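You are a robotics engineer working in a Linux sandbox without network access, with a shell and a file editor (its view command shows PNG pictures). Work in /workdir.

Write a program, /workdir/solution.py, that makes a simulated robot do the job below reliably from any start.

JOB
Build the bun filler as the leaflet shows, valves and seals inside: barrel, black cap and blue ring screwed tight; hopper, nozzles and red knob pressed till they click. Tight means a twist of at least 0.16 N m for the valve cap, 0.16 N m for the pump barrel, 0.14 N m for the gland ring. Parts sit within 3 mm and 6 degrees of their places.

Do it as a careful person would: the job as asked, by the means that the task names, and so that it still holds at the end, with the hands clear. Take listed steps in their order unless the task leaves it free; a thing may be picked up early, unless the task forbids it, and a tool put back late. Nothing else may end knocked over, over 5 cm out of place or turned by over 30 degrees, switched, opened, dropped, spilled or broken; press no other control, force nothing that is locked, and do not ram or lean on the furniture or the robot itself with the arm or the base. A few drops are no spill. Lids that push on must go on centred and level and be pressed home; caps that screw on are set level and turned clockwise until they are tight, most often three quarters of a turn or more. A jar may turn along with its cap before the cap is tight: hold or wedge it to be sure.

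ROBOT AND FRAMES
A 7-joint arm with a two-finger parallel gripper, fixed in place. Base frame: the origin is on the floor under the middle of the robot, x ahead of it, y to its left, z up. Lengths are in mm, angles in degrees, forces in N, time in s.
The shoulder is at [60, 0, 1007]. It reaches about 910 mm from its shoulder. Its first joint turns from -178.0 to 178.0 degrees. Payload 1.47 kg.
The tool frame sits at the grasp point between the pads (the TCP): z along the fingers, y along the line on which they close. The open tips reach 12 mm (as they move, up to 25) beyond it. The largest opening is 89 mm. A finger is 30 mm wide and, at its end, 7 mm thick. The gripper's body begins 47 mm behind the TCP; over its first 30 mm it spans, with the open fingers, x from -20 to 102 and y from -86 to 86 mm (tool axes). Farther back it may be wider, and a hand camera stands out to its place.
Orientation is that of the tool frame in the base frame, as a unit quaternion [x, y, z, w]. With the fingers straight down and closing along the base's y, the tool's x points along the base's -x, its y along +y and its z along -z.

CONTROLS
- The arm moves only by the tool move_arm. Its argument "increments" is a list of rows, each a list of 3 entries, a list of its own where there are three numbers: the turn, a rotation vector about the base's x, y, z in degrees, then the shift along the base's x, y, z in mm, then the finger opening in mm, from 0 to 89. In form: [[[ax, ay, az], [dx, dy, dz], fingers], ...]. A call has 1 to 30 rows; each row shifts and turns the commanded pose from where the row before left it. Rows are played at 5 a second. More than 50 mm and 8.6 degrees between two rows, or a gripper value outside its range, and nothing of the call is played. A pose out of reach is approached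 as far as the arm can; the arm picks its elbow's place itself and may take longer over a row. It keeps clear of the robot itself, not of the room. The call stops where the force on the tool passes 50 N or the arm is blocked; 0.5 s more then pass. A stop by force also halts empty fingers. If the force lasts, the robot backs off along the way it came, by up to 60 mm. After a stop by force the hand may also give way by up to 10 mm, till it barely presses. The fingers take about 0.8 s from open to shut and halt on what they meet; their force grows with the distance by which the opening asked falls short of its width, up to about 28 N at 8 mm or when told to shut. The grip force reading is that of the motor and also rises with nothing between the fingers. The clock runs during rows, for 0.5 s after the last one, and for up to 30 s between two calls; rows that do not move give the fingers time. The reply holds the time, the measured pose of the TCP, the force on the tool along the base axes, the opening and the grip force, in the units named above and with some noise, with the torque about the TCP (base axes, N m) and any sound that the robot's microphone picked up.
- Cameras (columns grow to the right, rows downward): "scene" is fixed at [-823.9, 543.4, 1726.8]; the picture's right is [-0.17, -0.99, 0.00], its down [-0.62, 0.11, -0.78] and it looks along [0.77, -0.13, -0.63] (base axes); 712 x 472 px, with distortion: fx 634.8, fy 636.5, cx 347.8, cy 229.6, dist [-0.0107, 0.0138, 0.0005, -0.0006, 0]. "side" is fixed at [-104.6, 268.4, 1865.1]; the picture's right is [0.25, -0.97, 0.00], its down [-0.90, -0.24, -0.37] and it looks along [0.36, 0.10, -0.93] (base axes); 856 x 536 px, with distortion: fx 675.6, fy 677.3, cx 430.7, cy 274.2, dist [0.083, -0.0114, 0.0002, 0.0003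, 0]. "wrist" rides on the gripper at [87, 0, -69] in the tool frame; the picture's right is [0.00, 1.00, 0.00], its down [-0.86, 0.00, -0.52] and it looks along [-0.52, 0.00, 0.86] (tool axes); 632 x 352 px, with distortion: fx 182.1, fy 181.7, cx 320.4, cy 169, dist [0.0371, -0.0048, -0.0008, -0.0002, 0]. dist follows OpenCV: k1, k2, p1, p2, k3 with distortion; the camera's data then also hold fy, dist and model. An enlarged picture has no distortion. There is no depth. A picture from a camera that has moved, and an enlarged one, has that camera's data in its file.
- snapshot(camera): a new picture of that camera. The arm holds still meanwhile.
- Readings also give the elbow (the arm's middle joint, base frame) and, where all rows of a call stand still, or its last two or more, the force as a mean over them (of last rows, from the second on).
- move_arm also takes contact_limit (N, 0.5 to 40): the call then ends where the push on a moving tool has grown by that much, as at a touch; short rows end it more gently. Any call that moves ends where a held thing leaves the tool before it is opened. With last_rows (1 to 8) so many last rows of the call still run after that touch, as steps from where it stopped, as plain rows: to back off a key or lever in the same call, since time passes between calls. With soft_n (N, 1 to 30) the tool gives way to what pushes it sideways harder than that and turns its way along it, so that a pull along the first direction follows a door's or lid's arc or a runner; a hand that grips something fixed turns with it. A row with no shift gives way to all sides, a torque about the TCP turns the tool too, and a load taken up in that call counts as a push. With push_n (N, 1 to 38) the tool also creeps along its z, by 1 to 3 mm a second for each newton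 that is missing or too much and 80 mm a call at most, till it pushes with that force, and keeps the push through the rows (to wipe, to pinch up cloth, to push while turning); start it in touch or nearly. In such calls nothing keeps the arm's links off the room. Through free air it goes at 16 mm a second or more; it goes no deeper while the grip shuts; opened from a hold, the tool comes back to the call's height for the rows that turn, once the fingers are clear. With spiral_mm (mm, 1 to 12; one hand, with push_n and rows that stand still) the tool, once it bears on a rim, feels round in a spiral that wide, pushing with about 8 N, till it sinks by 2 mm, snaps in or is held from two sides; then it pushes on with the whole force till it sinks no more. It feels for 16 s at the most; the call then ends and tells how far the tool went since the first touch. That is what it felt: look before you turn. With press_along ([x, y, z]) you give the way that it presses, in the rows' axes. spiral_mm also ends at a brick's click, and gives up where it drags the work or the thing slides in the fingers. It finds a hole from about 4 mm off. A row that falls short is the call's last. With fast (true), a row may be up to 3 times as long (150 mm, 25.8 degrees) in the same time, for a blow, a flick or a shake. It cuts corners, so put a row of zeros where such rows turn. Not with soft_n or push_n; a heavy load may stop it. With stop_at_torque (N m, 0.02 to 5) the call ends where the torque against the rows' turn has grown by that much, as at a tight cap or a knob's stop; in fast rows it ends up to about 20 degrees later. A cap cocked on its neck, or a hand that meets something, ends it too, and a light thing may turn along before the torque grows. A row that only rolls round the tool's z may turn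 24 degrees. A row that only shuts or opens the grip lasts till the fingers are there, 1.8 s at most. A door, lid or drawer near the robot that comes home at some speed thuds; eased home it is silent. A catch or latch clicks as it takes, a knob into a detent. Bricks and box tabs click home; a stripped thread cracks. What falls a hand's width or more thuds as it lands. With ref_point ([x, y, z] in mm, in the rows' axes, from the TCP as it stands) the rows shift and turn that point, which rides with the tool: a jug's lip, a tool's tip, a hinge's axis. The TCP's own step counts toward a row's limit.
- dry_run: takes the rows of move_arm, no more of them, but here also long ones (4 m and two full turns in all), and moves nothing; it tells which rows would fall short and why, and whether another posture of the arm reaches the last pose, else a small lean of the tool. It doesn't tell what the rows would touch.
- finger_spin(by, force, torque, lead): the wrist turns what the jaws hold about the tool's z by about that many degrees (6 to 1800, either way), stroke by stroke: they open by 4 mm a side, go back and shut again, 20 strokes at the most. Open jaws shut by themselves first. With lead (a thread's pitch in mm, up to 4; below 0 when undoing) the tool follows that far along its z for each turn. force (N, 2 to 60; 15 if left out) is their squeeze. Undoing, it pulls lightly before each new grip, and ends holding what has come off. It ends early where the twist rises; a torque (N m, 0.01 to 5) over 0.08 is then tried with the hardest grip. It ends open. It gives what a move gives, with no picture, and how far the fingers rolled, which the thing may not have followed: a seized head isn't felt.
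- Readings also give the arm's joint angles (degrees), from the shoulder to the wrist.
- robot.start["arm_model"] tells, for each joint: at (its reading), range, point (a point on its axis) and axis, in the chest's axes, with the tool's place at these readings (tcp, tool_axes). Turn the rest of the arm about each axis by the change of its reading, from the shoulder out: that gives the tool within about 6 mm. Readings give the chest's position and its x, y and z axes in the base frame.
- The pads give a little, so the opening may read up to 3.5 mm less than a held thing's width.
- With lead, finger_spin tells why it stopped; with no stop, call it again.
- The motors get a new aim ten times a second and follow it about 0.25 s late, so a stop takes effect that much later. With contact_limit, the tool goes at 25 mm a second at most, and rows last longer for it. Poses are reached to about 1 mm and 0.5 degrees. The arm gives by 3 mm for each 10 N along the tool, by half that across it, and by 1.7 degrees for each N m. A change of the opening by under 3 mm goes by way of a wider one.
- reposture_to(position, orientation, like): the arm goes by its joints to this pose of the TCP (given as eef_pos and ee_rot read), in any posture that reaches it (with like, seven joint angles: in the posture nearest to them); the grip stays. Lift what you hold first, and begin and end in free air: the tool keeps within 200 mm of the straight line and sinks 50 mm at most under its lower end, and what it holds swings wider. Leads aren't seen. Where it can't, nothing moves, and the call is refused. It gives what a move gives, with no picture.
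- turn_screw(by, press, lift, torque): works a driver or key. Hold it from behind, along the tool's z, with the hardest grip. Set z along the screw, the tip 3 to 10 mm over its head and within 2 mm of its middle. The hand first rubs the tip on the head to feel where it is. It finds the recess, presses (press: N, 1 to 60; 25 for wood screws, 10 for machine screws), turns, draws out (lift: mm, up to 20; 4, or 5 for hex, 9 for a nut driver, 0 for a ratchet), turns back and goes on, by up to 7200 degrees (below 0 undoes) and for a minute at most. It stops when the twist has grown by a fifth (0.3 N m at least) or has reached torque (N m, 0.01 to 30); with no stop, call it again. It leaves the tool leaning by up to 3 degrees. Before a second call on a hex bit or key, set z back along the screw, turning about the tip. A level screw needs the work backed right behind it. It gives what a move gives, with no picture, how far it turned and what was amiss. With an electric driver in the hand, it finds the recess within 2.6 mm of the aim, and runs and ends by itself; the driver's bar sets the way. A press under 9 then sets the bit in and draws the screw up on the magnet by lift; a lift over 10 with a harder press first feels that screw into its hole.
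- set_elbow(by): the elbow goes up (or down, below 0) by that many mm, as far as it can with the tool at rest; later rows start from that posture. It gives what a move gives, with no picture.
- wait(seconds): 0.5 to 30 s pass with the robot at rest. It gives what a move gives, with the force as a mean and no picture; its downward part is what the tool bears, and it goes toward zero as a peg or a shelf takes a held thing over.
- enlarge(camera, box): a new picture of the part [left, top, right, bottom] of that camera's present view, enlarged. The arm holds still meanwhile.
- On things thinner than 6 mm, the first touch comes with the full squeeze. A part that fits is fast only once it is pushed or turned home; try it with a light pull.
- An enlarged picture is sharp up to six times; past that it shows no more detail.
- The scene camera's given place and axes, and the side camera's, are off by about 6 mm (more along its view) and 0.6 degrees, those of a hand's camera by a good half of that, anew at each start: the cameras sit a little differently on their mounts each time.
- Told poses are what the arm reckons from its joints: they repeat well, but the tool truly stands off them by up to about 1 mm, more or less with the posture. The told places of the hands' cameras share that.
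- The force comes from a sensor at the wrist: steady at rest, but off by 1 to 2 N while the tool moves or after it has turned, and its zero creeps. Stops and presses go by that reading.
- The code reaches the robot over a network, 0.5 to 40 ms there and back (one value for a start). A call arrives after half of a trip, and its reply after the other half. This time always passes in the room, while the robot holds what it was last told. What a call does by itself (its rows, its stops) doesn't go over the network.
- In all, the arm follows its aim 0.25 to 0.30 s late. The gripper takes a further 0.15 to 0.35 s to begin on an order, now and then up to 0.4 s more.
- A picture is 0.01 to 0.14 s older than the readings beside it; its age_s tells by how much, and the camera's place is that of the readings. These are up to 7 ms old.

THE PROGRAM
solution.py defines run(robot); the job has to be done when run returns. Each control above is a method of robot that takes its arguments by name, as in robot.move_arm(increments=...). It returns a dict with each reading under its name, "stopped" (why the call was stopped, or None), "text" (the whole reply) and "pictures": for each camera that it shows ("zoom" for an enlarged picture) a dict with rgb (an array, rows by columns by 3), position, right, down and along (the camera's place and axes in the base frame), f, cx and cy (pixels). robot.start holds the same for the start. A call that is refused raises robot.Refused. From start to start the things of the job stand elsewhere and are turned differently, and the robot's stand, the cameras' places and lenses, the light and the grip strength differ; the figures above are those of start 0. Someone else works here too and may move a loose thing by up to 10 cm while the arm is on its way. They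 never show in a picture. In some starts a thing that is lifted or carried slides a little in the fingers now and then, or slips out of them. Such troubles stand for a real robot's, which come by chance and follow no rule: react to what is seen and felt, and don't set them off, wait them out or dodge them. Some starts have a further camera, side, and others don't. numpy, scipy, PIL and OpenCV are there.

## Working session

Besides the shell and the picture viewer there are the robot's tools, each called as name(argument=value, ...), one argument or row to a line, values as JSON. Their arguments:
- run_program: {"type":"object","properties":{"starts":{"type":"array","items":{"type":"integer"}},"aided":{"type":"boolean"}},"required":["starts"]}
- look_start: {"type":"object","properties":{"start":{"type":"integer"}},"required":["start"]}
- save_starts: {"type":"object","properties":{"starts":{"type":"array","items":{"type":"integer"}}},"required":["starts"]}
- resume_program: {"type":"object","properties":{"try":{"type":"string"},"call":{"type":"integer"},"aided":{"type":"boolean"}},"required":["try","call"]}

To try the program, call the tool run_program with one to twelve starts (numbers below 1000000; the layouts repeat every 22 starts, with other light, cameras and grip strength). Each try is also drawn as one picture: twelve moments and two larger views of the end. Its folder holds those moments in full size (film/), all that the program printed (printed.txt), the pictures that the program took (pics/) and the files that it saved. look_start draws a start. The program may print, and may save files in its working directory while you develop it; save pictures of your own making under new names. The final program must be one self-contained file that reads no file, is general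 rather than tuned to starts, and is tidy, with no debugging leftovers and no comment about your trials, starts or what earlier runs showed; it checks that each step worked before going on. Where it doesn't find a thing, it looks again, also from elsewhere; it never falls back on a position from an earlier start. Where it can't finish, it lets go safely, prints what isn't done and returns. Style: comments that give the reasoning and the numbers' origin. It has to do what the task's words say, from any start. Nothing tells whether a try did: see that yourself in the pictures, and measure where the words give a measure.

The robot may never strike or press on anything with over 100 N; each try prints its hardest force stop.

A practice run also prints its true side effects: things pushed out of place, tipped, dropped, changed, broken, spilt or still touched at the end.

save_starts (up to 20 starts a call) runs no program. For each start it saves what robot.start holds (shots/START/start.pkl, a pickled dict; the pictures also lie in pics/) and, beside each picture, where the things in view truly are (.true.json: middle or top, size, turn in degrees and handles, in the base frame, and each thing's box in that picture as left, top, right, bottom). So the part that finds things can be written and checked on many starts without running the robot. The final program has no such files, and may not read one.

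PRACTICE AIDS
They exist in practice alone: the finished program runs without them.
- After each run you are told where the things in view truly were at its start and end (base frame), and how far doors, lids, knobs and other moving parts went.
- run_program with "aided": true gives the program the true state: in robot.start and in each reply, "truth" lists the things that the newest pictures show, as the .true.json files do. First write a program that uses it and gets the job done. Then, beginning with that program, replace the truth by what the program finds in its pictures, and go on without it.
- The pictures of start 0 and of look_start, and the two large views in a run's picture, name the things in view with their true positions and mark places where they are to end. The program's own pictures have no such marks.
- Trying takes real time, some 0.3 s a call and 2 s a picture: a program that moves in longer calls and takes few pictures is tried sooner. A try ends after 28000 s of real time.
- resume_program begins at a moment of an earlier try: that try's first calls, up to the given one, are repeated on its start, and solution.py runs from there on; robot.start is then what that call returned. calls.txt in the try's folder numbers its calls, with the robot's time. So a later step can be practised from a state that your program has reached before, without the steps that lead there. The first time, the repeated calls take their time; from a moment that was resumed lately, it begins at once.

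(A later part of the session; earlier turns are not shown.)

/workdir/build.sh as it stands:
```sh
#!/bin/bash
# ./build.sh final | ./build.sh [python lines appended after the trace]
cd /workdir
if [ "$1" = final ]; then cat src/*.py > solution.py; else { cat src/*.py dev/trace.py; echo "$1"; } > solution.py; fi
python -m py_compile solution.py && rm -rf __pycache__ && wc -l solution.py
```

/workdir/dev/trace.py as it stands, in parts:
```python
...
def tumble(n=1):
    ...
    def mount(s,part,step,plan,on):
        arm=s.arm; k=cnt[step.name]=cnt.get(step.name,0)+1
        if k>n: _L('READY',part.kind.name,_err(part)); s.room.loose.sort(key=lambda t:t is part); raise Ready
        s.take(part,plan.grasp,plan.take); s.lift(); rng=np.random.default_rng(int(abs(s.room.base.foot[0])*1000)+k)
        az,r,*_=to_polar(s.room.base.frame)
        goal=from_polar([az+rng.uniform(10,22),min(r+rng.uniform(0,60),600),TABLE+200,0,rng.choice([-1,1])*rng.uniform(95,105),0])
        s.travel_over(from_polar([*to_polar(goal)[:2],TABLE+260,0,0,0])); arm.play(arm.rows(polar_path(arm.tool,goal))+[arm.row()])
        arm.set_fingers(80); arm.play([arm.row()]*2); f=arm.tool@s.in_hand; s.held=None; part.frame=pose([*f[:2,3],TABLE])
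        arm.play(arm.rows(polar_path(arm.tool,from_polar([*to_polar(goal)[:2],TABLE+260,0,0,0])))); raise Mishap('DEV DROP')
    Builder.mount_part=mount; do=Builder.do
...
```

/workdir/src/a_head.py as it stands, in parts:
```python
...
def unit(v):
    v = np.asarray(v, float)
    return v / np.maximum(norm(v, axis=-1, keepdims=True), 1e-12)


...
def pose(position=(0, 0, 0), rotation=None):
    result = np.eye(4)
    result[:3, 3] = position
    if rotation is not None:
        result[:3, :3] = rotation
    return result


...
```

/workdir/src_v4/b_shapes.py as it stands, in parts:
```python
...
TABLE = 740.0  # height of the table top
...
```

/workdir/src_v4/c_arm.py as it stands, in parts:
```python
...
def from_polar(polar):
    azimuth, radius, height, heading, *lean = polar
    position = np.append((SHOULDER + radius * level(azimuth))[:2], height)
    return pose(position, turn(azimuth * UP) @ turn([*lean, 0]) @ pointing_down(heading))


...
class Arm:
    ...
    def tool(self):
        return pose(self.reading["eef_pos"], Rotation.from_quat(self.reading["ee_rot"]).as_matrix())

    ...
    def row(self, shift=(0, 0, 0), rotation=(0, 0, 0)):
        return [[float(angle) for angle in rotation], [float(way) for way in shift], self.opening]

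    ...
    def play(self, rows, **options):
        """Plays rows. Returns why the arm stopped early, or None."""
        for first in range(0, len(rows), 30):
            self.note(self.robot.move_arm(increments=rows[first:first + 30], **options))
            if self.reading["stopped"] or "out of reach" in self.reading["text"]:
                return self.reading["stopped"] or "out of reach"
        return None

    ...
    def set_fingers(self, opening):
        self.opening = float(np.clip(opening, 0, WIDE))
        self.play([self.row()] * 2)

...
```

```bash
cd /workdir && cat src/h_handler.py
```

```text
# ----------------------------------------------------------------------------------------
# Getting about, looking, and handling parts.
# ----------------------------------------------------------------------------------------

CRUISE = TABLE + 150  # hand and load travel above the tallest loose part, wherever it is moved
SEEN = 0.4  # from close by, a thing that is there shows at least this share of its edges
SLIDE = 27.0  # the longest hold is 31 mm, so a part can slide this far and still be held


class Handler:
    """Finds things with the hand camera, and takes, carries and sets down parts."""

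    def __init__(self, robot):
        self.robot, self.arm, self.room = robot, Arm(robot), Room()
        self.planner = Planner(self.arm, self.room)
        self.lens = robot.start["pictures"]["wrist"]
        # The camera's told place and the TCP's differ by a fixed shift; all here goes by the TCP's.
        self.offset = self.lens["position"] - (self.arm.tool @ CAMERA)[:3, 3]
        self.mount = np.zeros(7)
        self.surveys = 0
        self.held = self.grasp = None  # the part in the fingers, and how it was to be held
        self.gripped = self.in_hand = None  # its pose in the tool frame: at first, and as last seen

    # Travelling

    def outline(self, tool):
        """Points all over the hand and its load with the tool at a pose."""
        points = hand_points(round(self.arm.width))
        if self.held:  # with the 20 mm that a route keeps anyway, this allows for any slide
            points = np.vstack([points, apply(self.in_hand, self.held.kind.skin[::3]) - 10 * tool[2, :3]])
        return apply(tool, points)

    def clearance(self, tool, enough=30):
        return self.room.clearance(self.outline(tool), [self.held], enough)

    def raised(self, tool, height):
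        """The pose over this one with hand and load that high, drawn in as reach demands."""
        lift = max(height - self.outline(tool)[:, 2].min(), 0) * UP
        frames = [shifted(tool, lift - pull * level(to_polar(tool)[0]))
                  for pull in (0, 10, 25, 50, -25, 80, -50, 120, -100)]
        return next((frame for frame in frames if self.arm.posture(frame)), frames[0])

    def routes(self, goal):
        """Ways from here, over all things, to a pose above the goal; the lowest come first."""
        start = self.arm.tool
        for strict, detour in product((True, False), (False, True)):
            for height in np.arange(CRUISE, OVERHEAD, 30):
                first, last = self.raised(start, height), self.raised(goal, height)
                # The detour has the fingers straight down at half reach, where the arm is at ease.
                azimuth, _, z, heading, *_ = (to_polar(first) + to_polar(last)) / 2
                middle = from_polar([azimuth, 540, z, heading, 0, 0]) if detour else first
                route = [first] + polar_path(first, middle) * detour + polar_path(middle, last)
                legs = polar_path(start, first) + polar_path(goal, last)
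                if (all(self.clearance(frame, 20) >= 20 for frame in route)
                        and not (strict and any(self.clearance(frame, 1) < 1 for frame in legs))
                        and not (strict and any(self.arm.posture(frame) is None for frame in route))):
                    yield route
                    break

    def travel_over(self, goal):
        for second_thought in (False, True):
            self.untangle(second_thought)
            for route in self.routes(goal):
                if self.arm.can_follow(route + [goal]):
                    self.arm.move(route)
                    self.arm.raise_elbow()
                    return
        self.planner.refused.append(goal)
        raise Mishap("the arm has no way to where it should go")

    def approach(self, goal):
        """Moves in among the things, slowly and ready to stop at a touch. Whether it got there."""
        arm, back = self.arm, (self.arm.tool - goal)[:3, 3]
        # Stopped from full speed the hand would run on a little, so the last rows grow shorter.
        frames = [shifted(goal, left * unit(back)) for left in (4, 1, 0) if left <= norm(back)]
        return not arm.play(arm.rows(frames, 5) + [arm.row()], contact_limit=6)

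    def come_down(self, goal):
        if not self.approach(goal):
            raise Mishap("the hand has met something on its way down")

    def untangle(self, anyway):
        """Puts the arm in its plain posture if the shoulder or the wrist has turned over."""
        arm = self.arm
        _, _, shoulder, _, forearm, wrist, roll = arm.reading["joint angles"]
        if anyway or abs(shoulder) > 100 or abs(forearm) > 120 or wrist < 0:
            # On its way by the joints the tool may sink by 50 mm.
            unwound = arm.tool @ pose(rotation=turn((np.clip(roll, -140, 140) - roll) * UP))
            arm.play(arm.rows([self.raised(unwound, height) for height in (CRUISE, OVERHEAD + 20)]))
            azimuth, _, height, *_ = to_polar(arm.tool)
            if height > OVERHEAD:
                arm.reposture(from_polar([azimuth, 500, height, 0, 0, 0]))

    # Looking

    def photograph(self, box):
        data = self.robot.enlarge(camera="wrist", box=[float(side) for side in box])["pictures"]["zoom"]
        axes = Rotation.from_matrix(np.stack([data["right"], data["down"], data["along"]], 1))
        told = pose(data["position"] - self.offset, axes.as_matrix())
        screens = [Thing(hand_in_view(round(self.arm.width)), told @ inverse(CAMERA))]
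        if self.held:
            screens.append(Thing(self.held.kind, screens[0].frame @ self.in_hand))
        return Picture(data, told, self.mount, screens)

    def zoom(self, points, margin=12):
        """A picture just large enough for the points and a margin; six times is the sharpest."""
        q = apply(inverse(self.arm.tool @ CAMERA), points)
        scale = self.lens["f"] / np.maximum(q[:, 2:], 20)
        low, high = ((q[:, :2] - margin) * scale).min(0), ((q[:, :2] + margin) * scale).max(0)
        size = np.array(self.lens["rgb"].shape[1::-1])
        half = size / 2 * np.clip(((high - low) / size).max(), 1 / 6, 1)
        centre = np.clip((low + high) / 2 + [self.lens["cx"], self.lens["cy"]], half, size - half)
        return self.photograph([*(centre - half), *(centre + half)])

    def viewpoint(self, target, sideways, lean, heading=0):
        """A free tool pose that has the target in the upper part of the view, or None."""
        axes = from_polar([azimuth_of(target - SHOULDER), 0, 0, heading, 0, -lean])
        for distance in (270, 310, 360):
            tool = shifted(axes, target - apply(axes @ CAMERA, distance * unit([sideways, -0.35, 1])))
            if self.outline(tool)[:, 2].min() >= CRUISE and self.arm.posture(tool) and self.clearance(tool) >= 30:
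                return tool
        return None

    def look_at(self, thing, margins=(12,)):
        """Pictures of a thing from the two places that show most of it from well apart."""
        points = apply(thing.frame, thing.kind.skin[::len(thing.kind.skin) // 150 + 1])
        views = []
        for sideways, lean in product((-0.45, 0, 0.45), (0, 14, -14, 28, -28, 42)):
            tool = self.viewpoint(thing.middle, sideways, lean)
            if tool is not None:
                eye = (tool @ CAMERA)[:3, 3]
                share = in_sight(points, eye, self.room.others(thing, self.held)).mean() + 0.01
                worth = share / (1 + self.planner.strain(tool) + abs(lean) / 150)
                views.append((worth, tool, eye - thing.middle))
        if not views:
            raise Mishap(f"the camera can't get a view of the {thing.kind.name}")
        pair = max(product(views, views), key=lambda two: two[0][0] * two[1][0]
                   * (1 + min(angle_between(two[0][2], two[1][2]), 40)))
        pictures = []
        for _, tool, _ in sorted(pair, key=lambda view: norm(view[1] - self.arm.tool)):
            self.travel_over(tool)
            pictures += [self.zoom(points, margin) for margin in margins]
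        return pictures

    def survey(self, azimuth):
        """Pictures of the whole table along three arcs; each further survey looks from between them."""
        size = np.array(self.lens["rgb"].shape[1::-1])
        shift = wrap(self.surveys * 137) / 180
        self.surveys += 1
        pictures = []
        # Radius, lean, half the arc and number of pictures: they overlap by half and cover the
        # arm's reach. The box is the part of the view above the fingers, enlarged twice.
        for radius, lean, arc, count in ((460, -12, 50, 5), (560, 8, -63, 8), (620, 30, 56, 8)):
            for angle in azimuth + 10 * shift + np.linspace(-arc, arc, count):
                self.travel_over(from_polar([angle, radius, OVERHEAD, 0, 0, -lean - 8 * shift]))
                pictures.append(self.photograph([*size * (0.27, 0.06), *size * (0.745, 0.535)]))
        return pictures

    def table_azimuth(self):
        """Where, within reach, the scene camera sees wood at the table's height."""
        scene = self.robot.start["pictures"]["scene"]
        told = pose(scene["position"], np.stack([scene["right"], scene["down"], scene["along"]], 1))
        picture = Picture(scene, told, np.zeros(7), [])
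        ways = np.array([radius * level(azimuth) for radius in range(500, 800, 50) for azimuth in range(-120, 121, 2)])
        points = ways + [*SHOULDER[:2], TABLE]
        wood = picture.inside(picture.project(points)[0]) & picture.shows("wood", points)
        return azimuth_of(ways[wood].sum(0))

    def get_to_know_room(self):
        """Finds the base, calibrates the camera on it, and finds everything else."""
        room = self.room
        self.untangle(True)
        for turned in (0, 40, -40):
            pictures = self.survey(self.table_azimuth() + turned)
            room.find_table(pictures)
            room.base = room.find_fixture(BASE, pictures)
            if room.base:
                break
        else:
            raise Mishap("the base is nowhere to be seen")
        self.calibrate(pictures)
        for kind in (LEAFLET, FITTINGS_BOARD, PARTS_BOARD):
            room.furniture += filter(None, [room.find_fixture(kind, pictures)])
        # Only views with the wrist rolled tell a shift of the camera from one of the base.
        rolled = []
        for heading, sideways in ((-125, 0), (-60, 0.4), (60, -0.4), (125, 0)):
            views = (self.viewpoint(room.base.middle, sideways, lean, heading) for lean in (0, 14, 28, 42))
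            for tool in islice((tool for tool in views if tool is not None), 1):
                self.travel_over(tool)
                rolled.append(self.zoom(apply(room.base.frame, BASE.skin), 0))
        self.calibrate(pictures + rolled)
        for thing in room.furniture:
            thing.frame = fit(thing, pictures, freedom((3, 3, 0), (0, 0, 1))).frame
        for kind, count in PARTS.items():
            room.loose += room.find_parts(kind, count, pictures)

    def calibrate(self, pictures):
        """Fits the camera's mount, which is said to be off by some 4 mm and 0.4 degrees."""
        self.room.base = fit(self.room.base, pictures, freedom((5, 5, 0.7), (0, 0, 2)), blur=8,
                             mount_slack=np.array([4, 4, 6, 0.4, 0.4, 0.4, 0.3]))

    def follow_base(self, pictures, slack):
        """Refines the base's pose by the pictures. Whether it is still about where it was."""
        room = self.room
        seen = fit(room.base, pictures, freedom((slack, slack, 0), (0, 0, slack / 4)), room.others(self.held), 2 * slack)
        if seen.score > SEEN:
            room.base.frame = seen.frame
        return seen.score > SEEN

    def find_base_again(self):
        print("The base isn't where it was; looking for it.")
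        room, base = self.room, self.room.base
        found = room.find_fixture(base.kind, self.look_at(base, margins=(110,)), centre=base.middle, radius=200)
        found = found or room.find_fixture(base.kind, self.survey(to_polar(base.frame)[0]))
        if not found:
            raise Mishap("the base is nowhere to be seen")
        base.frame = shifted(found.frame, (base.foot - found.foot) * UP)

    def inspect(self, part, frames=()):
        """Looks closely at a part, where it was or in the given other poses. Whether it is there."""
        pictures = self.look_at(part, margins=(12, 150))
        close, wide = pictures[::2], pictures[1::2]
        if norm(part.middle - self.room.base.middle) < BASE.radius:
            self.follow_base(pictures, 1)
        search = Search(close, self.room.others(part), heaped=True)

        def fitted(frame, slack=3):
            return search.refine(Thing(part.kind, frame), slack, 3 * slack)

        over = turned_about(part.kind.middle, turn([0, 180, 0]))
        fits = [fitted(frame) for frame in [part.frame] + (list(frames) or [squared_up(part.frame) @ over])]
        if max(thing.score for thing in fits) < CONVINCING:  # it may be askew or pushed a little
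            for way in map(level, range(0, 360, 60)):
                askew = turned_about(part.foot + part.kind.girth * way, turn(15 * np.cross(UP, way)))
                fits += [fitted(askew @ frame, 6) for frame in [part.frame] + list(frames)[-1:]]
                fits += [fitted(shifted(part.frame, 9 * way), 6)]
            fits += [fitted(thing.frame) for thing in self.room.find_parts(
                part.kind, 1, wide, instead=part, centre=part.middle, radius=part.kind.lever)]
        # The pose that it was taken to have gives way only to a clearly better one.
        seen = max(fits, key=lambda thing: thing.score + 0.03 * (thing is fits[0]))
        if seen.score < SEEN:
            return False
        if part.kind is SEAL and seen.axis[2] < 0:  # it is the same either way up
            seen.frame = seen.frame @ over
        part.frame, part.score = seen.frame, seen.score
        self.room.bed(part)
        self.check_neighbours(part, wide)
        return True

    def check_neighbours(self, part, pictures):
        """Finds anew those loose parts round this one that someone has moved."""
        room = self.room
        for thing in [thing for thing in room.loose if thing is not part]:
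            others = room.others(thing)
            points = apply(thing.frame, thing.kind.skin[::7])
            clear = [picture for picture in pictures if picture.sees(points, others).mean() > 0.8]
            if clear and fit(thing, clear, freedom((2, 2, 1)), others, blur=2).score < 0.35:
                room.loose.remove(thing)
                found = room.find_parts(thing.kind, 1, pictures, centre=thing.middle, radius=150)
                # If it isn't found now, it is looked for when its turn comes.
                room.loose += [other for other in found if other.score > CONVINCING]

    def sightings(self, kind):
        """Where a part of a kind may be: where it was, near there, and anywhere on the table."""
        room, ghosts = self.room, []
        for part in [thing for thing in room.loose if thing.kind is kind][:1]:
            room.loose.remove(part)
            yield part
            print(f"The {kind.name} isn't where it was; looking for it.")
            with suppress(Mishap):
                pictures = self.look_at(part, margins=(170,))
                yield from room.find_parts(kind, 1, pictures, centre=part.middle, radius=250)
        for _ in range(3):
            pictures = self.survey(to_polar(room.base.frame)[0])
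            for _ in range(2):
                found = room.find_parts(kind, 1, pictures, ghosts)
                ghosts += found
                yield from found

    def find(self, kind, frames):
        """A loose part of a kind, just seen from close by, or None. frames: what else its pose may be."""
        for part in self.sightings(kind):
            self.room.loose.insert(0, part)
            with suppress(Mishap):
                if self.inspect(part, frames(part)):
                    return part
            self.room.loose.remove(part)
        return None

    # Handling

    def take(self, part, grasp, access):
        """Grips a part, after a last look from just above it."""
        arm, tool = self.arm, access.tool
        arm.opening = access.opening
        self.travel_over(backed_off(tool))
        self.come_down(backed_off(tool))
        skin = apply(part.frame, part.kind.skin)
        picture = self.zoom(skin)
        if picture.sees(skin[::5], self.room.others(part)).mean() > 0.2:  # else a neighbour hides it
            seen = fit(part, [picture], freedom((1.5, 1.5, 0.3)), self.room.things, blur=2)
            if seen.score < SEEN - 0.1:
                raise Mishap(f"the {part.kind.name} has been moved")
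            tool, part.frame = shifted(tool, seen.foot - part.foot), seen.frame
        self.come_down(tool)
        arm.settle(tool)
        arm.set_fingers(grasp.width - part.kind.squeeze)
        if not max(grasp.width - 4.5, arm.opening + 1) < arm.width < grasp.width + 3:
            self.let_go(access.opening)
            raise Mishap(f"the fingers didn't close on the {part.kind.name}")
        # The pads square the part up and centre it between them.
        self.in_hand = inverse(arm.tool) @ part.frame
        pinched = np.array([0, 0, tip_reach(grasp.width) - 5])
        end_to_end = abs(grasp.frame[2, 1]) > 0.5
        squared = swing(self.in_hand[:3, 2], self.in_hand[:3, 2] * ([0, 1, 0] if end_to_end else [1, 0, 1]))
        self.in_hand = turned_about(pinched, squared) @ self.in_hand
        self.in_hand[1, 3] = inverse(grasp.frame)[1, 3]
        self.held, self.grasp, self.gripped = part, grasp, self.in_hand
        self.room.loose.sort(key=lambda thing: thing is not part)

    def lost_hold(self):
        return self.held and self.arm.width < max(self.grasp.width - 6, self.arm.opening + 0.7)

    def lift(self):
        """Lifts the held part off; the limit is the hopper's weight and the sensor's error, twice."""
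        arm, name, rest = self.arm, self.held.kind.name, self.arm.tool
        stopped = arm.play(arm.rows([shifted(rest, 25 * UP)], 5), contact_limit=10)
        if self.lost_hold():
            raise Mishap(f"the {name} slipped out")
        if stopped:
            arm.play(arm.rows([rest], 2), contact_limit=6)
            self.let_go(self.grasp.width + 8)
            raise Mishap(f"the {name} is caught on something")

    def check_hold(self, also=np.zeros((0, 3))):
        """Sees how the part sits in the fingers. Returns the picture, which also shows the points."""
        part = self.held
        if self.lost_hold():
            raise Mishap(f"the {part.kind.name} slipped out")
        picture = self.zoom(np.vstack([apply(self.arm.tool @ self.in_hand, part.kind.skin), also]), 16)
        hand, load = picture.screens
        picture.screens = [hand]
        # Between flat pads a part can slide two ways and swivel; pinched by its wall it also sags.
        sag = 3 if abs(self.in_hand[1, 3]) > 20 else 0.5
        slack = freedom((1.5, sag / 2, 1.5), (sag, 3, sag), hand.frame[:3, :3])
        seen = fit(load, [picture], slack, blur=2)
        # Slid along itself a long part still matches half its edges, so every slide is tried.
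        pinched = apply(hand.frame, [0, 0, tip_reach(self.grasp.width) - 5])
        slips = [turned_about(pinched, turn(angle * hand.frame[:3, 1])) @ shifted(hand.frame @ self.gripped, -way * UP)
                 for way in np.arange(0, min(part.kind.height, SLIDE), 5) for angle in (0, 9, -9, 18, -18)]
        slipped = max((fit(Thing(part.kind, frame), [picture], 2 * slack, blur=3) for frame in slips),
                      key=lambda thing: thing.score)
        if slipped.score > seen.score + 0.07:
            seen = slipped
        self.in_hand, part.score = inverse(hand.frame) @ seen.frame, seen.score
        picture.screens = [hand, seen]
        return picture

    def tool_for(self, tool, frame):
        """The pose nearest to this one that gives the held part the foot and the axis of a frame."""
        part = tool @ self.in_hand
        tool = turned_about(part[:3, 3], swing(part[:3, 2], frame[:3, 2])) @ tool
        return shifted(tool, frame[:3, 3] - part[:3, 3])

    def lower(self, goal, limit, unloaded, stride=2.0):
        """Lowers the tool to a pose, stride by stride, until it bears limit newtons or a catch takes.

        A stride adds 6 N at the most, since the arm gives 3 mm for 10 N. Under a load it also
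        gives sideways, so each stride steers back over the goal; but where a bore or a peg
        pushes the part aside, the goal yields. Returns how far short of the goal it ended.
        """
        arm, goal, caught = self.arm, goal[:3, 3], self.arm.caught
        yielded = np.zeros(3)
        for _ in range(int((arm.tool[2, 3] - goal[2] + limit) / stride) + 3):
            *side, push = arm.force - unloaded
            if arm.tool[2, 3] - goal[2] < 0.4 or push > limit or arm.caught > caught or self.lost_hold():
                break
            give = 0.1 * unit([*side, 0]) * max(norm(side) - 1 - 0.08 * push, 0)  # beyond the sensor's error
            yielded = np.clip(yielded + give, -2.5, 2.5)
            way = goal + yielded - arm.tool[:3, 3]
            arm.nudge(give + [*(0.5 * way[:2]), max(min(way[2], -0.8), -stride)])
        if self.lost_hold():
            raise Mishap(f"the {self.held.kind.name} slipped out")
        return arm.tool[2, 3] - goal[2]

    def ease(self, unloaded):
        """Takes the push off, so that the hand doesn't spring when it opens."""
        for _ in range(5):
            load = self.arm.force - unloaded
            if norm(load) > 2.5:
                self.arm.nudge(load * [0.1, 0.1, 0.3])

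    def let_go(self, opening):
        """Opens the fingers and draws them back, as far as the arm reaches."""
        if self.held:
            self.held.frame = self.arm.tool @ self.in_hand
        self.held = None
        self.arm.set_fingers(opening)
        self.arm.play(self.arm.rows([backed_off(self.arm.tool)], 8) + [self.arm.row()])

    def set_down(self, access):
        """Sets the held part down on a free spot, by feel: it is let go wherever it touches."""
        part, above = self.held, shifted(access.tool, (SLIDE + 8) * UP)
        self.travel_over(above)
        if self.approach(above):
            self.check_hold()
            tool = self.tool_for(access.tool, access.part.frame)
            if self.room.clearance(apply(tool, hand_points(access.opening)), [part]) < 2 or not self.arm.posture(tool):
                tool = access.tool  # it has swivelled too far to be put right; it is taken anew afterwards
            gap = apply(tool @ self.in_hand, part.kind.skin)[:, 2].min() - self.room.ground(access.part.middle[None])[0]
            if self.approach(shifted(tool, (4 - gap) * UP)):
                self.lower(shifted(tool, (-3 - gap) * UP), 1.5, self.arm.force, 1)
        self.let_go(access.opening)

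    def drag(self, part, tool, way):
        """Presses on a part with the shut fingertips, with about 4 N, and drags it a way."""
        arm = self.arm
        arm.opening = 1.0
        self.travel_over(backed_off(tool))
        self.come_down(shifted(tool, 6 * UP))
        self.lower(shifted(tool, -part.kind.radius * UP), 4, arm.force)
        arm.play(arm.rows([shifted(arm.tool, way)], 4), contact_limit=10)
        part.frame = shifted(part.frame, way)
        self.let_go(arm.opening)
```

```bash
cd /workdir && cat src/i_build.py
```

```text
# ----------------------------------------------------------------------------------------
# The job.
# ----------------------------------------------------------------------------------------

TIGHT = 0.28  # N m: near twice what is asked, since a thread loses 0.01 N m for each degree back
HARDEST_PRESS = 24.0  # the catches take under 15 N; at about 30 N a part slides in the fingers
LIGHT_PRESS = 8.0


def catches_before(step):
    """How many catches have to hold when a step begins."""
    return sum(other.fixing == "click" for other in STEPS[:STEPS.index(step)])


def catches_after(step):
    return catches_before(step) + (step.fixing == "click")


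class Builder(Handler):
    """Does the leaflet's steps."""

    def place(self, step, height):
        """Where the step's part belongs, with its foot at a height."""
        return self.room.base.frame @ pose((*step.port, height))

    def lowest(self, step):
        """The part as low as the hand may have to take it; 3 mm allow for errors."""
        return Thing(step.kind, self.place(step, step.rest if step.fixing == "drop" else step.seat - 3))

    def misfit(self, part, step):
        """How far a part is beside and above its place, by its upper half, and its tilt."""
        upper = np.outer([0.5, 1], part.kind.height * UP)  # the foot is often hidden
        offsets = apply(part.frame, upper) - apply(self.place(step, step.seat), upper)
        return norm(offsets[:, :2], axis=1).min(), offsets[1, 2], angle_between(part.axis, UP)

    def hover(self, step):
        """Brings the held part over its port, following the base if that has been moved."""
        for _ in range(3):
            put = self.planner.access(self.lowest(step), self.grasp, [self.held])
            if not put:
                break
            self.travel_over(shifted(put.tool, self.place(step, step.entry + SLIDE + 8)[:3, 3] - put.part.foot))
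            self.check_hold()
            if self.follow_base([self.zoom(apply(self.room.base.frame, self.room.base.kind.skin), 0)], 2):
                return put
            self.find_base_again()
        raise Mishap(f"the {step.name} can't be brought over its place")

    def line_up(self, step, put):
        """Holds the part just over its port, by a picture that shows both."""
        self.come_down(self.tool_for(put.tool, self.place(step, step.entry + 14)))
        port = apply(self.place(step, step.entry), Box((-30, -30, -30), (30, 30, 0)).skin(60))
        self.follow_base([self.check_hold(port)], 0.7)
        self.come_down(self.tool_for(put.tool, self.place(step, step.entry + 9)))

    def insert(self, step):
        """Lowers the held part into or onto its port, as far as it goes freely."""
        arm, put = self.arm, self.hover(step)
        for feel_round in (False, True, True):
            self.line_up(step, put)
            unloaded, goal = arm.force, self.tool_for(put.tool, self.place(step, step.rest))
            short = self.lower(goal, 4, unloaded)
            if short > 2.5:
                self.ease(unloaded)  # on a chamfer, giving way to its push leads in
                if feel_round and step.kind is not SEAL:  # a seal is held too lightly
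                    arm.play([arm.row()] * 5, push_n=8, spiral_mm=4)
                short = self.lower(pose([*arm.tool[:2, 3], goal[2, 3]]), 4, unloaded)
            if short < 2.5 or arm.caught > catches_before(step):
                return put, unloaded
            print(f"The {step.name} stopped {short:.0f} mm short.")
            self.ease(unloaded)
            arm.move([shifted(arm.tool, (step.entry + 14 - step.rest - short) * UP)], step=3)
        raise Mishap(f"the {step.name} doesn't go in")

    def press(self, step, unloaded):
        """Presses the held part home."""
        arm = self.arm
        # The lid has no catch, but pressing it also closes the hopper's if that has let go.
        force = HARDEST_PRESS if arm.caught < catches_after(step) else LIGHT_PRESS
        home = self.tool_for(arm.tool, self.place(step, step.seat))[2, 3]
        self.lower(pose([*arm.tool[:2, 3], home - 6]), force, unloaded, 1.2)
        self.ease(unloaded)
        if step.fixing == "click" and arm.caught < catches_after(step) and arm.tool[2, 3] < home + 2.5:
            arm.caught += self.resists_pull(unloaded)

    def resists_pull(self, unloaded):
        """Tries a catch that wasn't heard with 4 N; the weakest lets go at 8 N."""
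        arm, rest = self.arm, self.arm.tool
        for _ in range(8):
            if unloaded[2] - arm.force[2] < 4 and arm.tool[2, 3] < rest[2, 3] + 2:
                arm.nudge(0.8 * UP)
        resists = unloaded[2] - arm.force[2] >= 4
        self.lower(rest, 2, unloaded, 1)
        self.ease(unloaded)
        return resists

    def screw(self, step, unloaded, again):
        """Turns the held part clockwise until it is tight. Whether it got so."""
        arm = self.arm
        self.lower(shifted(arm.tool, -3 * UP), 2, unloaded, 1)
        self.ease(unloaded)
        self.held.frame, self.held = self.place(step, step.seat), None
        if again:  # it may be cocked on its thread
            arm.spin(by=-360, force=25, torque=2 * TIGHT, lead=-2)
        for _ in range(4):  # the threads are three turns long
            axis = self.place(step, arm.tool[2, 3] - self.room.base.foot[2])
            square = pose(axis[:3, 3], swing(arm.tool[:3, 2], -UP) @ arm.tool[:3, :3])
            if norm((square - arm.tool)[:3, 3]) > 1.5 or angle_between(arm.tool[:3, 2], -UP) > 1.5:
                arm.set_fingers(max(arm.opening, self.grasp.width + 8))
                arm.settle(square)
            tight = arm.spin(by=720, force=25, torque=TIGHT, lead=2)
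            if arm.reading["stopped"]:
                return tight
        return False

    def mount_part(self, part, step, plan, on_port):
        """Takes a part, puts it in its place and makes it fast. False if its thread didn't get tight."""
        self.take(part, plan.grasp, plan.take)
        access, unloaded, tight = plan.take, self.arm.force, True
        if not on_port:
            self.lift()
            access, unloaded = self.insert(step)
        if step.fixing == "screw":
            tight = self.screw(step, unloaded, on_port)
        elif step.fixing == "drop":
            self.ease(unloaded)
        else:
            self.press(step, unloaded)
        self.let_go(access.opening)
        part.frame = self.place(step, step.seat)
        return tight

    def make_room(self, part, step):
        """Sets a part down more handily, moves a neighbour away, or drags the part. Whether it could."""
        hindrances = self.planner.hindrances(part, self.lowest(step), step.fixing)
        for anyhow, (thing, spots) in product((False, True), hindrances):
            plan = (thing is part or self.inspect(thing)) and self.planner.aside(thing, spots, anyhow)
            if plan:
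                self.take(thing, plan.grasp, plan.take)
                self.lift()
                self.set_down(plan.put)
                self.room.loose.sort(key=lambda other: other is not part)
                return True
        shove = self.planner.shove(part)
        if shove:
            self.drag(part, *shove)
        else:
            print(f"The hand can't get at the {part.kind.name}.")
        return bool(shove)

    def recover(self):
        """After a mishap: sets down what is still held, and gets the open hand out of the way."""
        arm, part = self.arm, self.held
        if not self.lost_hold():
            spots = [Thing(part.kind, pose(spot)) for spot in self.room.free_spots(part)]
            for place in spots + [Thing(part.kind, part.frame)]:
                put = self.planner.access(place, self.grasp, [part])
                if put:
                    self.set_down(put)
                    return
            self.approach(shifted(arm.tool, (TABLE - arm.tool[2, 3]) * UP))  # onto whatever is below
        self.let_go(max(arm.width + 12, arm.opening))
        arm.note(self.robot.wait(seconds=3))  # it has fallen, and may still roll
        part.frame = pose([*part.middle[:2], self.room.ground(part.middle[None])[0]])

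    def do(self, step):
        """Works on a step until the pictures show its part seated. Whether they do."""
        def heights(part):
            near = self.misfit(part, step)[0] < 20
            return [self.place(step, height) for height in np.linspace(step.seat, step.entry, 4)] * bool(near)

        arm, room = self.arm, self.room
        tight, on_port, stuck = step.fixing != "screw", False, False
        for _ in range(16):
            try:
                if self.held:
                    self.recover()
                part = self.find(step.kind, heights)
                if not part:
                    print(f"No {step.kind.name} is to be seen.")
                    break
                beside, above, tilt = self.misfit(part, step)
                if tight and arm.caught >= catches_after(step) and max(beside, abs(above)) < 3 and tilt < 6:
                    room.loose.remove(part)
                    room.base.kind = room.base.kind.plus(step.kind, step.port, step.seat)
                    return True
                # A part that sits on its port but isn't home gets one more go from there.
                on_port = not on_port and step.fixing != "drop" and beside < 3 and tilt < 6
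                tight, arm.caught = step.fixing != "screw", min(arm.caught, catches_before(step))
                plan = self.planner.to_seat(part, self.lowest(step), step.fixing)
                if plan:
                    tight = self.mount_part(part, step, plan, on_port)
                elif not self.make_room(part, step):
                    if stuck:  # a second look has shown no way either
                        break
                    stuck = True
            except (Mishap, self.robot.Refused) as trouble:
                print(f"At the {step.name}: {trouble}.")
        return False

    def withdraw(self):
        """Leaves the hand empty, open and well above the table."""
        for _ in range(3):
            with suppress(Mishap):
                if self.held:
                    self.recover()
        self.travel_over(from_polar([to_polar(self.arm.tool)[0], 500, OVERHEAD, 0, 0, 0]))
        self.arm.set_fingers(WIDE)


def run(robot):
    builder, left = Builder(robot), list(STEPS)
    try:
        builder.get_to_know_room()
        while left and builder.do(left[0]):
            left.pop(0)
    except (Mishap, robot.Refused) as trouble:
        print(f"Giving up: {trouble}.")
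    try:
        builder.withdraw()
    except (Mishap, robot.Refused) as trouble:
        print(f"The hand isn't clear: {trouble}.")
    print(f"Not done: {', '.join(step.name for step in left)}." if left else "The bun filler is built.")
```

```bash
cd /workdir && cat src/c_arm.py
```

```text
# ----------------------------------------------------------------------------------------
# The arm and its hand.
# ----------------------------------------------------------------------------------------

SHOULDER = np.array([60.0, 0.0, 1007.0])
WIDE = 89.0  # the largest opening
OVERHEAD = 1070.0  # with the TCP this high the fingers clear the leaflet, the tallest thing


class Mishap(Exception):
    """A move or a step didn't go as it should."""


def tip_reach(opening):
    """How far the tips stand beyond the TCP: they swing on 55 mm links, from 12 to 25 mm."""
    return np.sqrt(55 ** 2 - (opening / 2 - 9) ** 2) - 30


@lru_cache(maxsize=None)
def hand_shape(opening):
    """The hand as blocks in the tool frame, measured from pictures."""
    y, z = opening / 2, tip_reach(opening)
    # A pad, its holder and three blocks for the links.
    finger = [((-16, y, z - 41), (16, y + 7, z)), ((-8, y, z - 52), (8, y + 14, z - 9)),
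              ((-14, min(y, 13), -62), (14, y + 18, z - 40)), ((-7, y + 10, z - 75), (7, y + 33, z - 42)),
              ((-7, y + 30, z - 95), (7, min(y + 52, 86), z - 55))]
    # The gripper's body, which widens toward the wrist; the wrist; the camera and its strut;
    # the black box on the other side. All have 2 mm to spare for a slight lean of the hand.
    body = [((-27, -52, -80), (29, 52, -47)), ((-35, -53, -120), (35, 53, -80)),
            ((-40, -55, -185), (40, 52, -120)), ((-45, -45, -290), (45, 45, -185)),
            ((72, -15, -103), (109, 15, -65)), ((30, -8, -131), (80, 8, -88)),
            ((-59, -19, -122), (-30, 19, -81))]
    fingers = [Box(np.multiply(a, (1, side, 1)), np.multiply(b, (1, side, 1)))
               for a, b in finger for side in (1, -1)]
    return fingers + [Box(*corners) for corners in body]


@lru_cache(maxsize=None)
def hand_points(opening):
    """Points all over the hand, for keeping it clear of things.

    The pads end 2.5 mm short: so the same clearance that keeps the hand 3 mm from its
    neighbours lets the tips go down to half a millimetre over the table.
    """
    boxes = hand_shape(opening)
    points = np.vstack([box.skin(4 if k < 4 else 10) for k, box in enumerate(boxes)])
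    return np.minimum(points, [np.inf, np.inf, tip_reach(opening) - 2.5])


@lru_cache(maxsize=None)
def hand_in_view(opening):
    """What the camera sees of the hand: the fingers and the front of the body."""
    boxes = hand_shape(opening)
    return Kind("hand", boxes[:6] + boxes[10:11], "dark", (0, 0, 0))


def pointing_down(heading, pitch=0.0):
    """The tool's axes with its camera side toward the heading; a pitch lifts that side."""
    x = level(heading)
    return np.stack([x, np.cross(-UP, x), -UP], 1) @ turn([0, pitch, 0])


def to_polar(frame):
    """A tool pose as the arm sees it: azimuth, radius, height, heading and lean (two numbers).

    Heading and lean count from the arm's own direction, so the heading is close to the
    wrist's roll. A path that is straight in these numbers never winds the wrist past its end.
    """
    out = frame[:3, 3] - SHOULDER
    azimuth = azimuth_of(out)
    local = turn(-azimuth * UP) @ frame[:3, :3]
    lean = swing(-UP, local[:, 2])
    heading = azimuth_of(lean.T @ local[:, 0])
    return np.array([azimuth, norm(out[:2]), frame[2, 3], heading, *turn_vector(lean)[:2]])


def from_polar(polar):
    azimuth, radius, height, heading, *lean = polar
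    position = np.append((SHOULDER + radius * level(azimuth))[:2], height)
    return pose(position, turn(azimuth * UP) @ turn([*lean, 0]) @ pointing_down(heading))


def polar_path(start, goal):
    """Poses along the arm's natural arc from start to goal, about one row apart."""
    a, b = to_polar(start), to_polar(goal)
    d = np.abs(b - a)
    length = norm([np.radians(d[0]) * max(a[1], b[1]), d[1], d[2]])
    angle = norm([b[0] + b[3] - a[0] - a[3], d[4], d[5]])
    return [from_polar(p) for p in np.linspace(a, b, int(max(length / 45, angle / 7.5)) + 2)[1:]]


class Arm:
    """Moves the tool through poses and keeps the newest readings."""

    def __init__(self, robot):
        self.robot = robot
        self.reading = robot.start
        self.model = {key: np.array(value) for key, value in robot.start["arm_model"].items()}
        self.chest = pose(robot.start["chest position"], np.array(robot.start["chest axes"]).T)
        self.opening = WIDE
        self.caught = 0  # how many catches have been heard to take, and not to let go again

    @property
    def tool(self):
        return pose(self.reading["eef_pos"], Rotation.from_quat(self.reading["ee_rot"]).as_matrix())

    @property
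    def width(self):
        return self.reading["gripper_width"]

    @property
    def force(self):
        return np.array(self.reading["contact_force"])

    def forward(self, joints):
        """The tool's pose and each joint's point and axis at these joint angles."""
        motion, points, axes = self.chest, [], []
        for point, axis, angle in zip(self.model["point"], self.model["axis"],
                                      joints - self.model["at"]):
            points.append(apply(motion, point))
            axes.append(motion[:3, :3] @ axis)
            motion = motion @ turned_about(point, turn(axis * angle))
        tool = motion @ pose(self.model["tcp"], self.model["tool_axes"].T)
        return tool, np.array(points), np.array(axes)

    def posture(self, frame):
        """Joint angles and points that reach a pose with the elbow up (joint 3 at 0), or None."""
        # The wrist's centre, 247 mm behind the TCP and 76 mm off the tool's axis, can't be
        # farther from the shoulder than upper arm and forearm are long.
        x, y, z = apply(inverse(frame), SHOULDER)
        if np.hypot(np.hypot(x, y) - 76, z + 247) > 645:
            return None
        azimuth, _, _, heading, *_ = to_polar(frame)
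        joints = np.array([azimuth, 15, 0, 105, 0, 60, -heading])
        free = [0, 1, 3, 4, 5, 6]
        for _ in range(25):
            tool, points, axes = self.forward(joints)
            # One radian of turn counts as 200 mm of shift.
            error = np.append(frame[:3, 3] - tool[:3, 3],
                              200 * np.radians(turn_vector(frame @ inverse(tool))))
            if norm(error) < 0.5:
                break
            slope = np.hstack([np.cross(axes, tool[:3, 3] - points), 200 * axes])[free].T
            step = np.degrees(np.linalg.solve(slope.T @ slope + 25 * np.eye(6), slope.T @ error))
            joints[free] += step * min(1, 25 / np.abs(step).max())
        else:
            return None
        # Keep off a stretched or folded elbow and a straight wrist, where the arm can't follow
        # a line. The last 10 degrees of roll, past the joint's end, come from a swing of the elbow.
        low, high = (-170, -80, -1, 20, -120, 14, -185), (170, 105, 1, 172, 120, 150, 185)
        return (joints, points) if np.all((joints > low) & (joints < high)) else None

    def row(self, shift=(0, 0, 0), rotation=(0, 0, 0)):
        return [[float(angle) for angle in rotation], [float(way) for way in shift], self.opening]

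    def rows(self, frames, step=48.0, twist=8.5):
        """Rows from the present pose through the poses, none longer than step or twist."""
        rows = []
        for last, frame in zip([self.tool] + frames, frames):
            shift, rotation = (frame - last)[:3, 3], turn_vector(frame @ inverse(last))
            count = int(max(norm(shift) / step, norm(rotation) / twist)) + 1
            rows += [self.row(shift / count, rotation / count)] * count
        return rows

    def note(self, reply):
        self.reading = reply
        sounds = " ".join(re.findall("heard:(.*)", reply["text"]))
        self.caught = max(self.caught + len(re.findall("snap|click", sounds)) - sounds.count("pop"), 0)

    def play(self, rows, **options):
        """Plays rows. Returns why the arm stopped early, or None."""
        for first in range(0, len(rows), 30):
            self.note(self.robot.move_arm(increments=rows[first:first + 30], **options))
            if self.reading["stopped"] or "out of reach" in self.reading["text"]:
                return self.reading["stopped"] or "out of reach"
        return None

    def move(self, frames, step=48.0, **options):
        """Moves through poses where nothing should be in the way, and comes to rest."""
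        stopped = self.play(self.rows(frames, step) + [self.row()], **options)
        if stopped:
            raise Mishap(f"the arm stopped on its way ({stopped})")

    def nudge(self, shift=(0, 0, 0), rotation=(0, 0, 0)):
        """One short row. It adds to the commanded pose, so a push that is there stays."""
        self.play([self.row(shift, rotation)])

    def settle(self, frame):
        """Takes out what friction in the joints leaves of a move, up to a millimetre."""
        for _ in range(3):
            shift, rotation = (frame - self.tool)[:3, 3], turn_vector(frame @ inverse(self.tool))
            if norm(shift) < 0.6 and norm(rotation) < 0.5:
                break
            self.nudge(0.6 * shift, 0.6 * rotation)  # a joint that breaks loose goes a little far

    def can_follow(self, frames):
        """Asks the robot whether the arm gets through the poses from where it is."""
        frames = frames[::-1][::len(frames) // 30 + 1][::-1]
        return "would fall short" not in self.robot.dry_run(increments=self.rows(frames, np.inf, np.inf))

    def set_fingers(self, opening):
        self.opening = float(np.clip(opening, 0, WIDE))
        self.play([self.row()] * 2)

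    def raise_elbow(self):
        """The arm drops its elbow when the wrist nears its end; this brings it back up."""
        posture = self.posture(self.tool)
        sag = posture[1][3, 2] - self.reading["elbow"][2] if posture else 0
        if sag > 30 and abs(posture[0][6]) < 135:
            self.note(self.robot.set_elbow(by=float(sag)))

    def reposture(self, frame):
        """Goes to a pose in the plain elbow-up posture."""
        self.note(self.robot.reposture_to(
            position=frame[:3, 3].tolist(), like=self.posture(frame)[0].tolist(),
            orientation=Rotation.from_matrix(frame[:3, :3]).as_quat().tolist()))

    def spin(self, by, **options):
        """Turns what is between the fingers by at least so much. Whether the twist stopped it."""
        # The strokes are 180 degrees long. A first, shorter one centres them in the wrist's
        # range, near whose ends the elbow would swing out.
        first = np.copysign(90, by) - self.reading["joint angles"][6]
        for angle in (first, by) if first * np.sign(by) > 30 else (by,):
            self.note(self.robot.finger_spin(by=float(angle), **options))
            self.opening = min(self.width, WIDE)
            if self.reading["stopped"]:
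                return "twist" in self.reading["stopped"]
        return False
```

```bash
cd /workdir && python - <<'E'
s=open('dev/trace.py').read()
s=s.replace("""        arm.set_fingers(80); arm.play([arm.row()]*2); f=arm.tool@s.in_hand; s.held=None; part.frame=pose([*f[:2,3],TABLE])
""","""        f=arm.tool@s.in_hand; back=-unit(arm.tool[:3,2]*[1,1,0]); arm.opening=80.0
        arm.play([arm.row(back*v) for v in (5,30,40,40,30)]+[arm.row()]*2); s.held=None; part.frame=pose([*(f[:3,3]+80*back)[:2],TABLE])
""").replace("goal=from_polar([az+rng.uniform(10,22),min(r+rng.uniform(0,60),600),TABLE+200,0,rng.choice([-1,1])*rng.uniform(95,105),0])",
"goal=from_polar([az+rng.uniform(18,26),min(r+rng.uniform(0,60),600),TABLE+170,0,rng.choice([-1,1])*rng.uniform(98,105),0])")
open('dev/trace.py','w').write(s)
E
./build.sh "MAXREAL=5400; ONLY=[10]; tumble(3)"; cat Q; cat S
```

```text
2254 solution.py
#!/bin/bash
# ./Q run from to : planning/inspection lines only
awk -v a=${2:-0} -v b=${3:-99999} '$1>=a && $1<=b' runs/$1/log.txt | grep "inspect \|> to_seat\|> shove\|> aside\|PRINT\|====\|READY\|find_parts\|!!\|DONE" | grep -v " base pics" | sed 's/, /,/g; s/\.0\b//g; s/ pics \[[0-9,]*\]//; s/ moved \[[^]]*\]//; s/ q \[[^]]*\]//; s/^ *\([0-9]*\) *[0-9.]* */\1 /' | cut -c1-170
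#!/usr/bin/env python3
"""./S runprefix [maxlines]: what was out of the ordinary"""
import sys,glob,re
for d in sorted(glob.glob('/workdir/runs/'+sys.argv[1]+'*')):
    out=[]; done=0; end=''; last=None
    for l in open(d+'/log.txt'):
        m=re.match(r'\s*(\d+)\s+([\d.]+)\s+(.*)',l)
        if not m: out.append(l.rstrip()[:150]); continue
        n,t,s=m.groups(); s=re.sub(r' cpu \S+$','',s).replace('.0,',',').replace(', ',',').replace('-0,','0,')
        if s.startswith('DONE'): done+=1; continue
        if s.startswith('END'): end=f'{n} calls {t}s {s}'; continue
        if s.startswith('PRINT'): s=s[6:]
        elif s.startswith('> aside'): s=' '.join(s.split()[1:3])
        elif re.match('> (press|screw) False|> resists|CRASH',s): pass
        elif s.startswith('DRY'): s='DRY'
        elif 'heard' in s and re.search('heard: (?!snap)',s) or '50 N' in s or 'blocked' in s: s=s[s.index('!!'):][:70]
        elif s.startswith('> check_hold') and max(map(abs,eval(s.split()[4])))>5: s='slid '+s.split()[4]
        else: continue
        if s!=last and 'is built' not in s: out.append(f'{n} {s[:110]}')
        last=s
    print('##',d.split('/')[-1],'done',done,end); print('   '+' | '.join(out[:int(sys.argv[2]) if len(sys.argv)>2 else 16]))
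```

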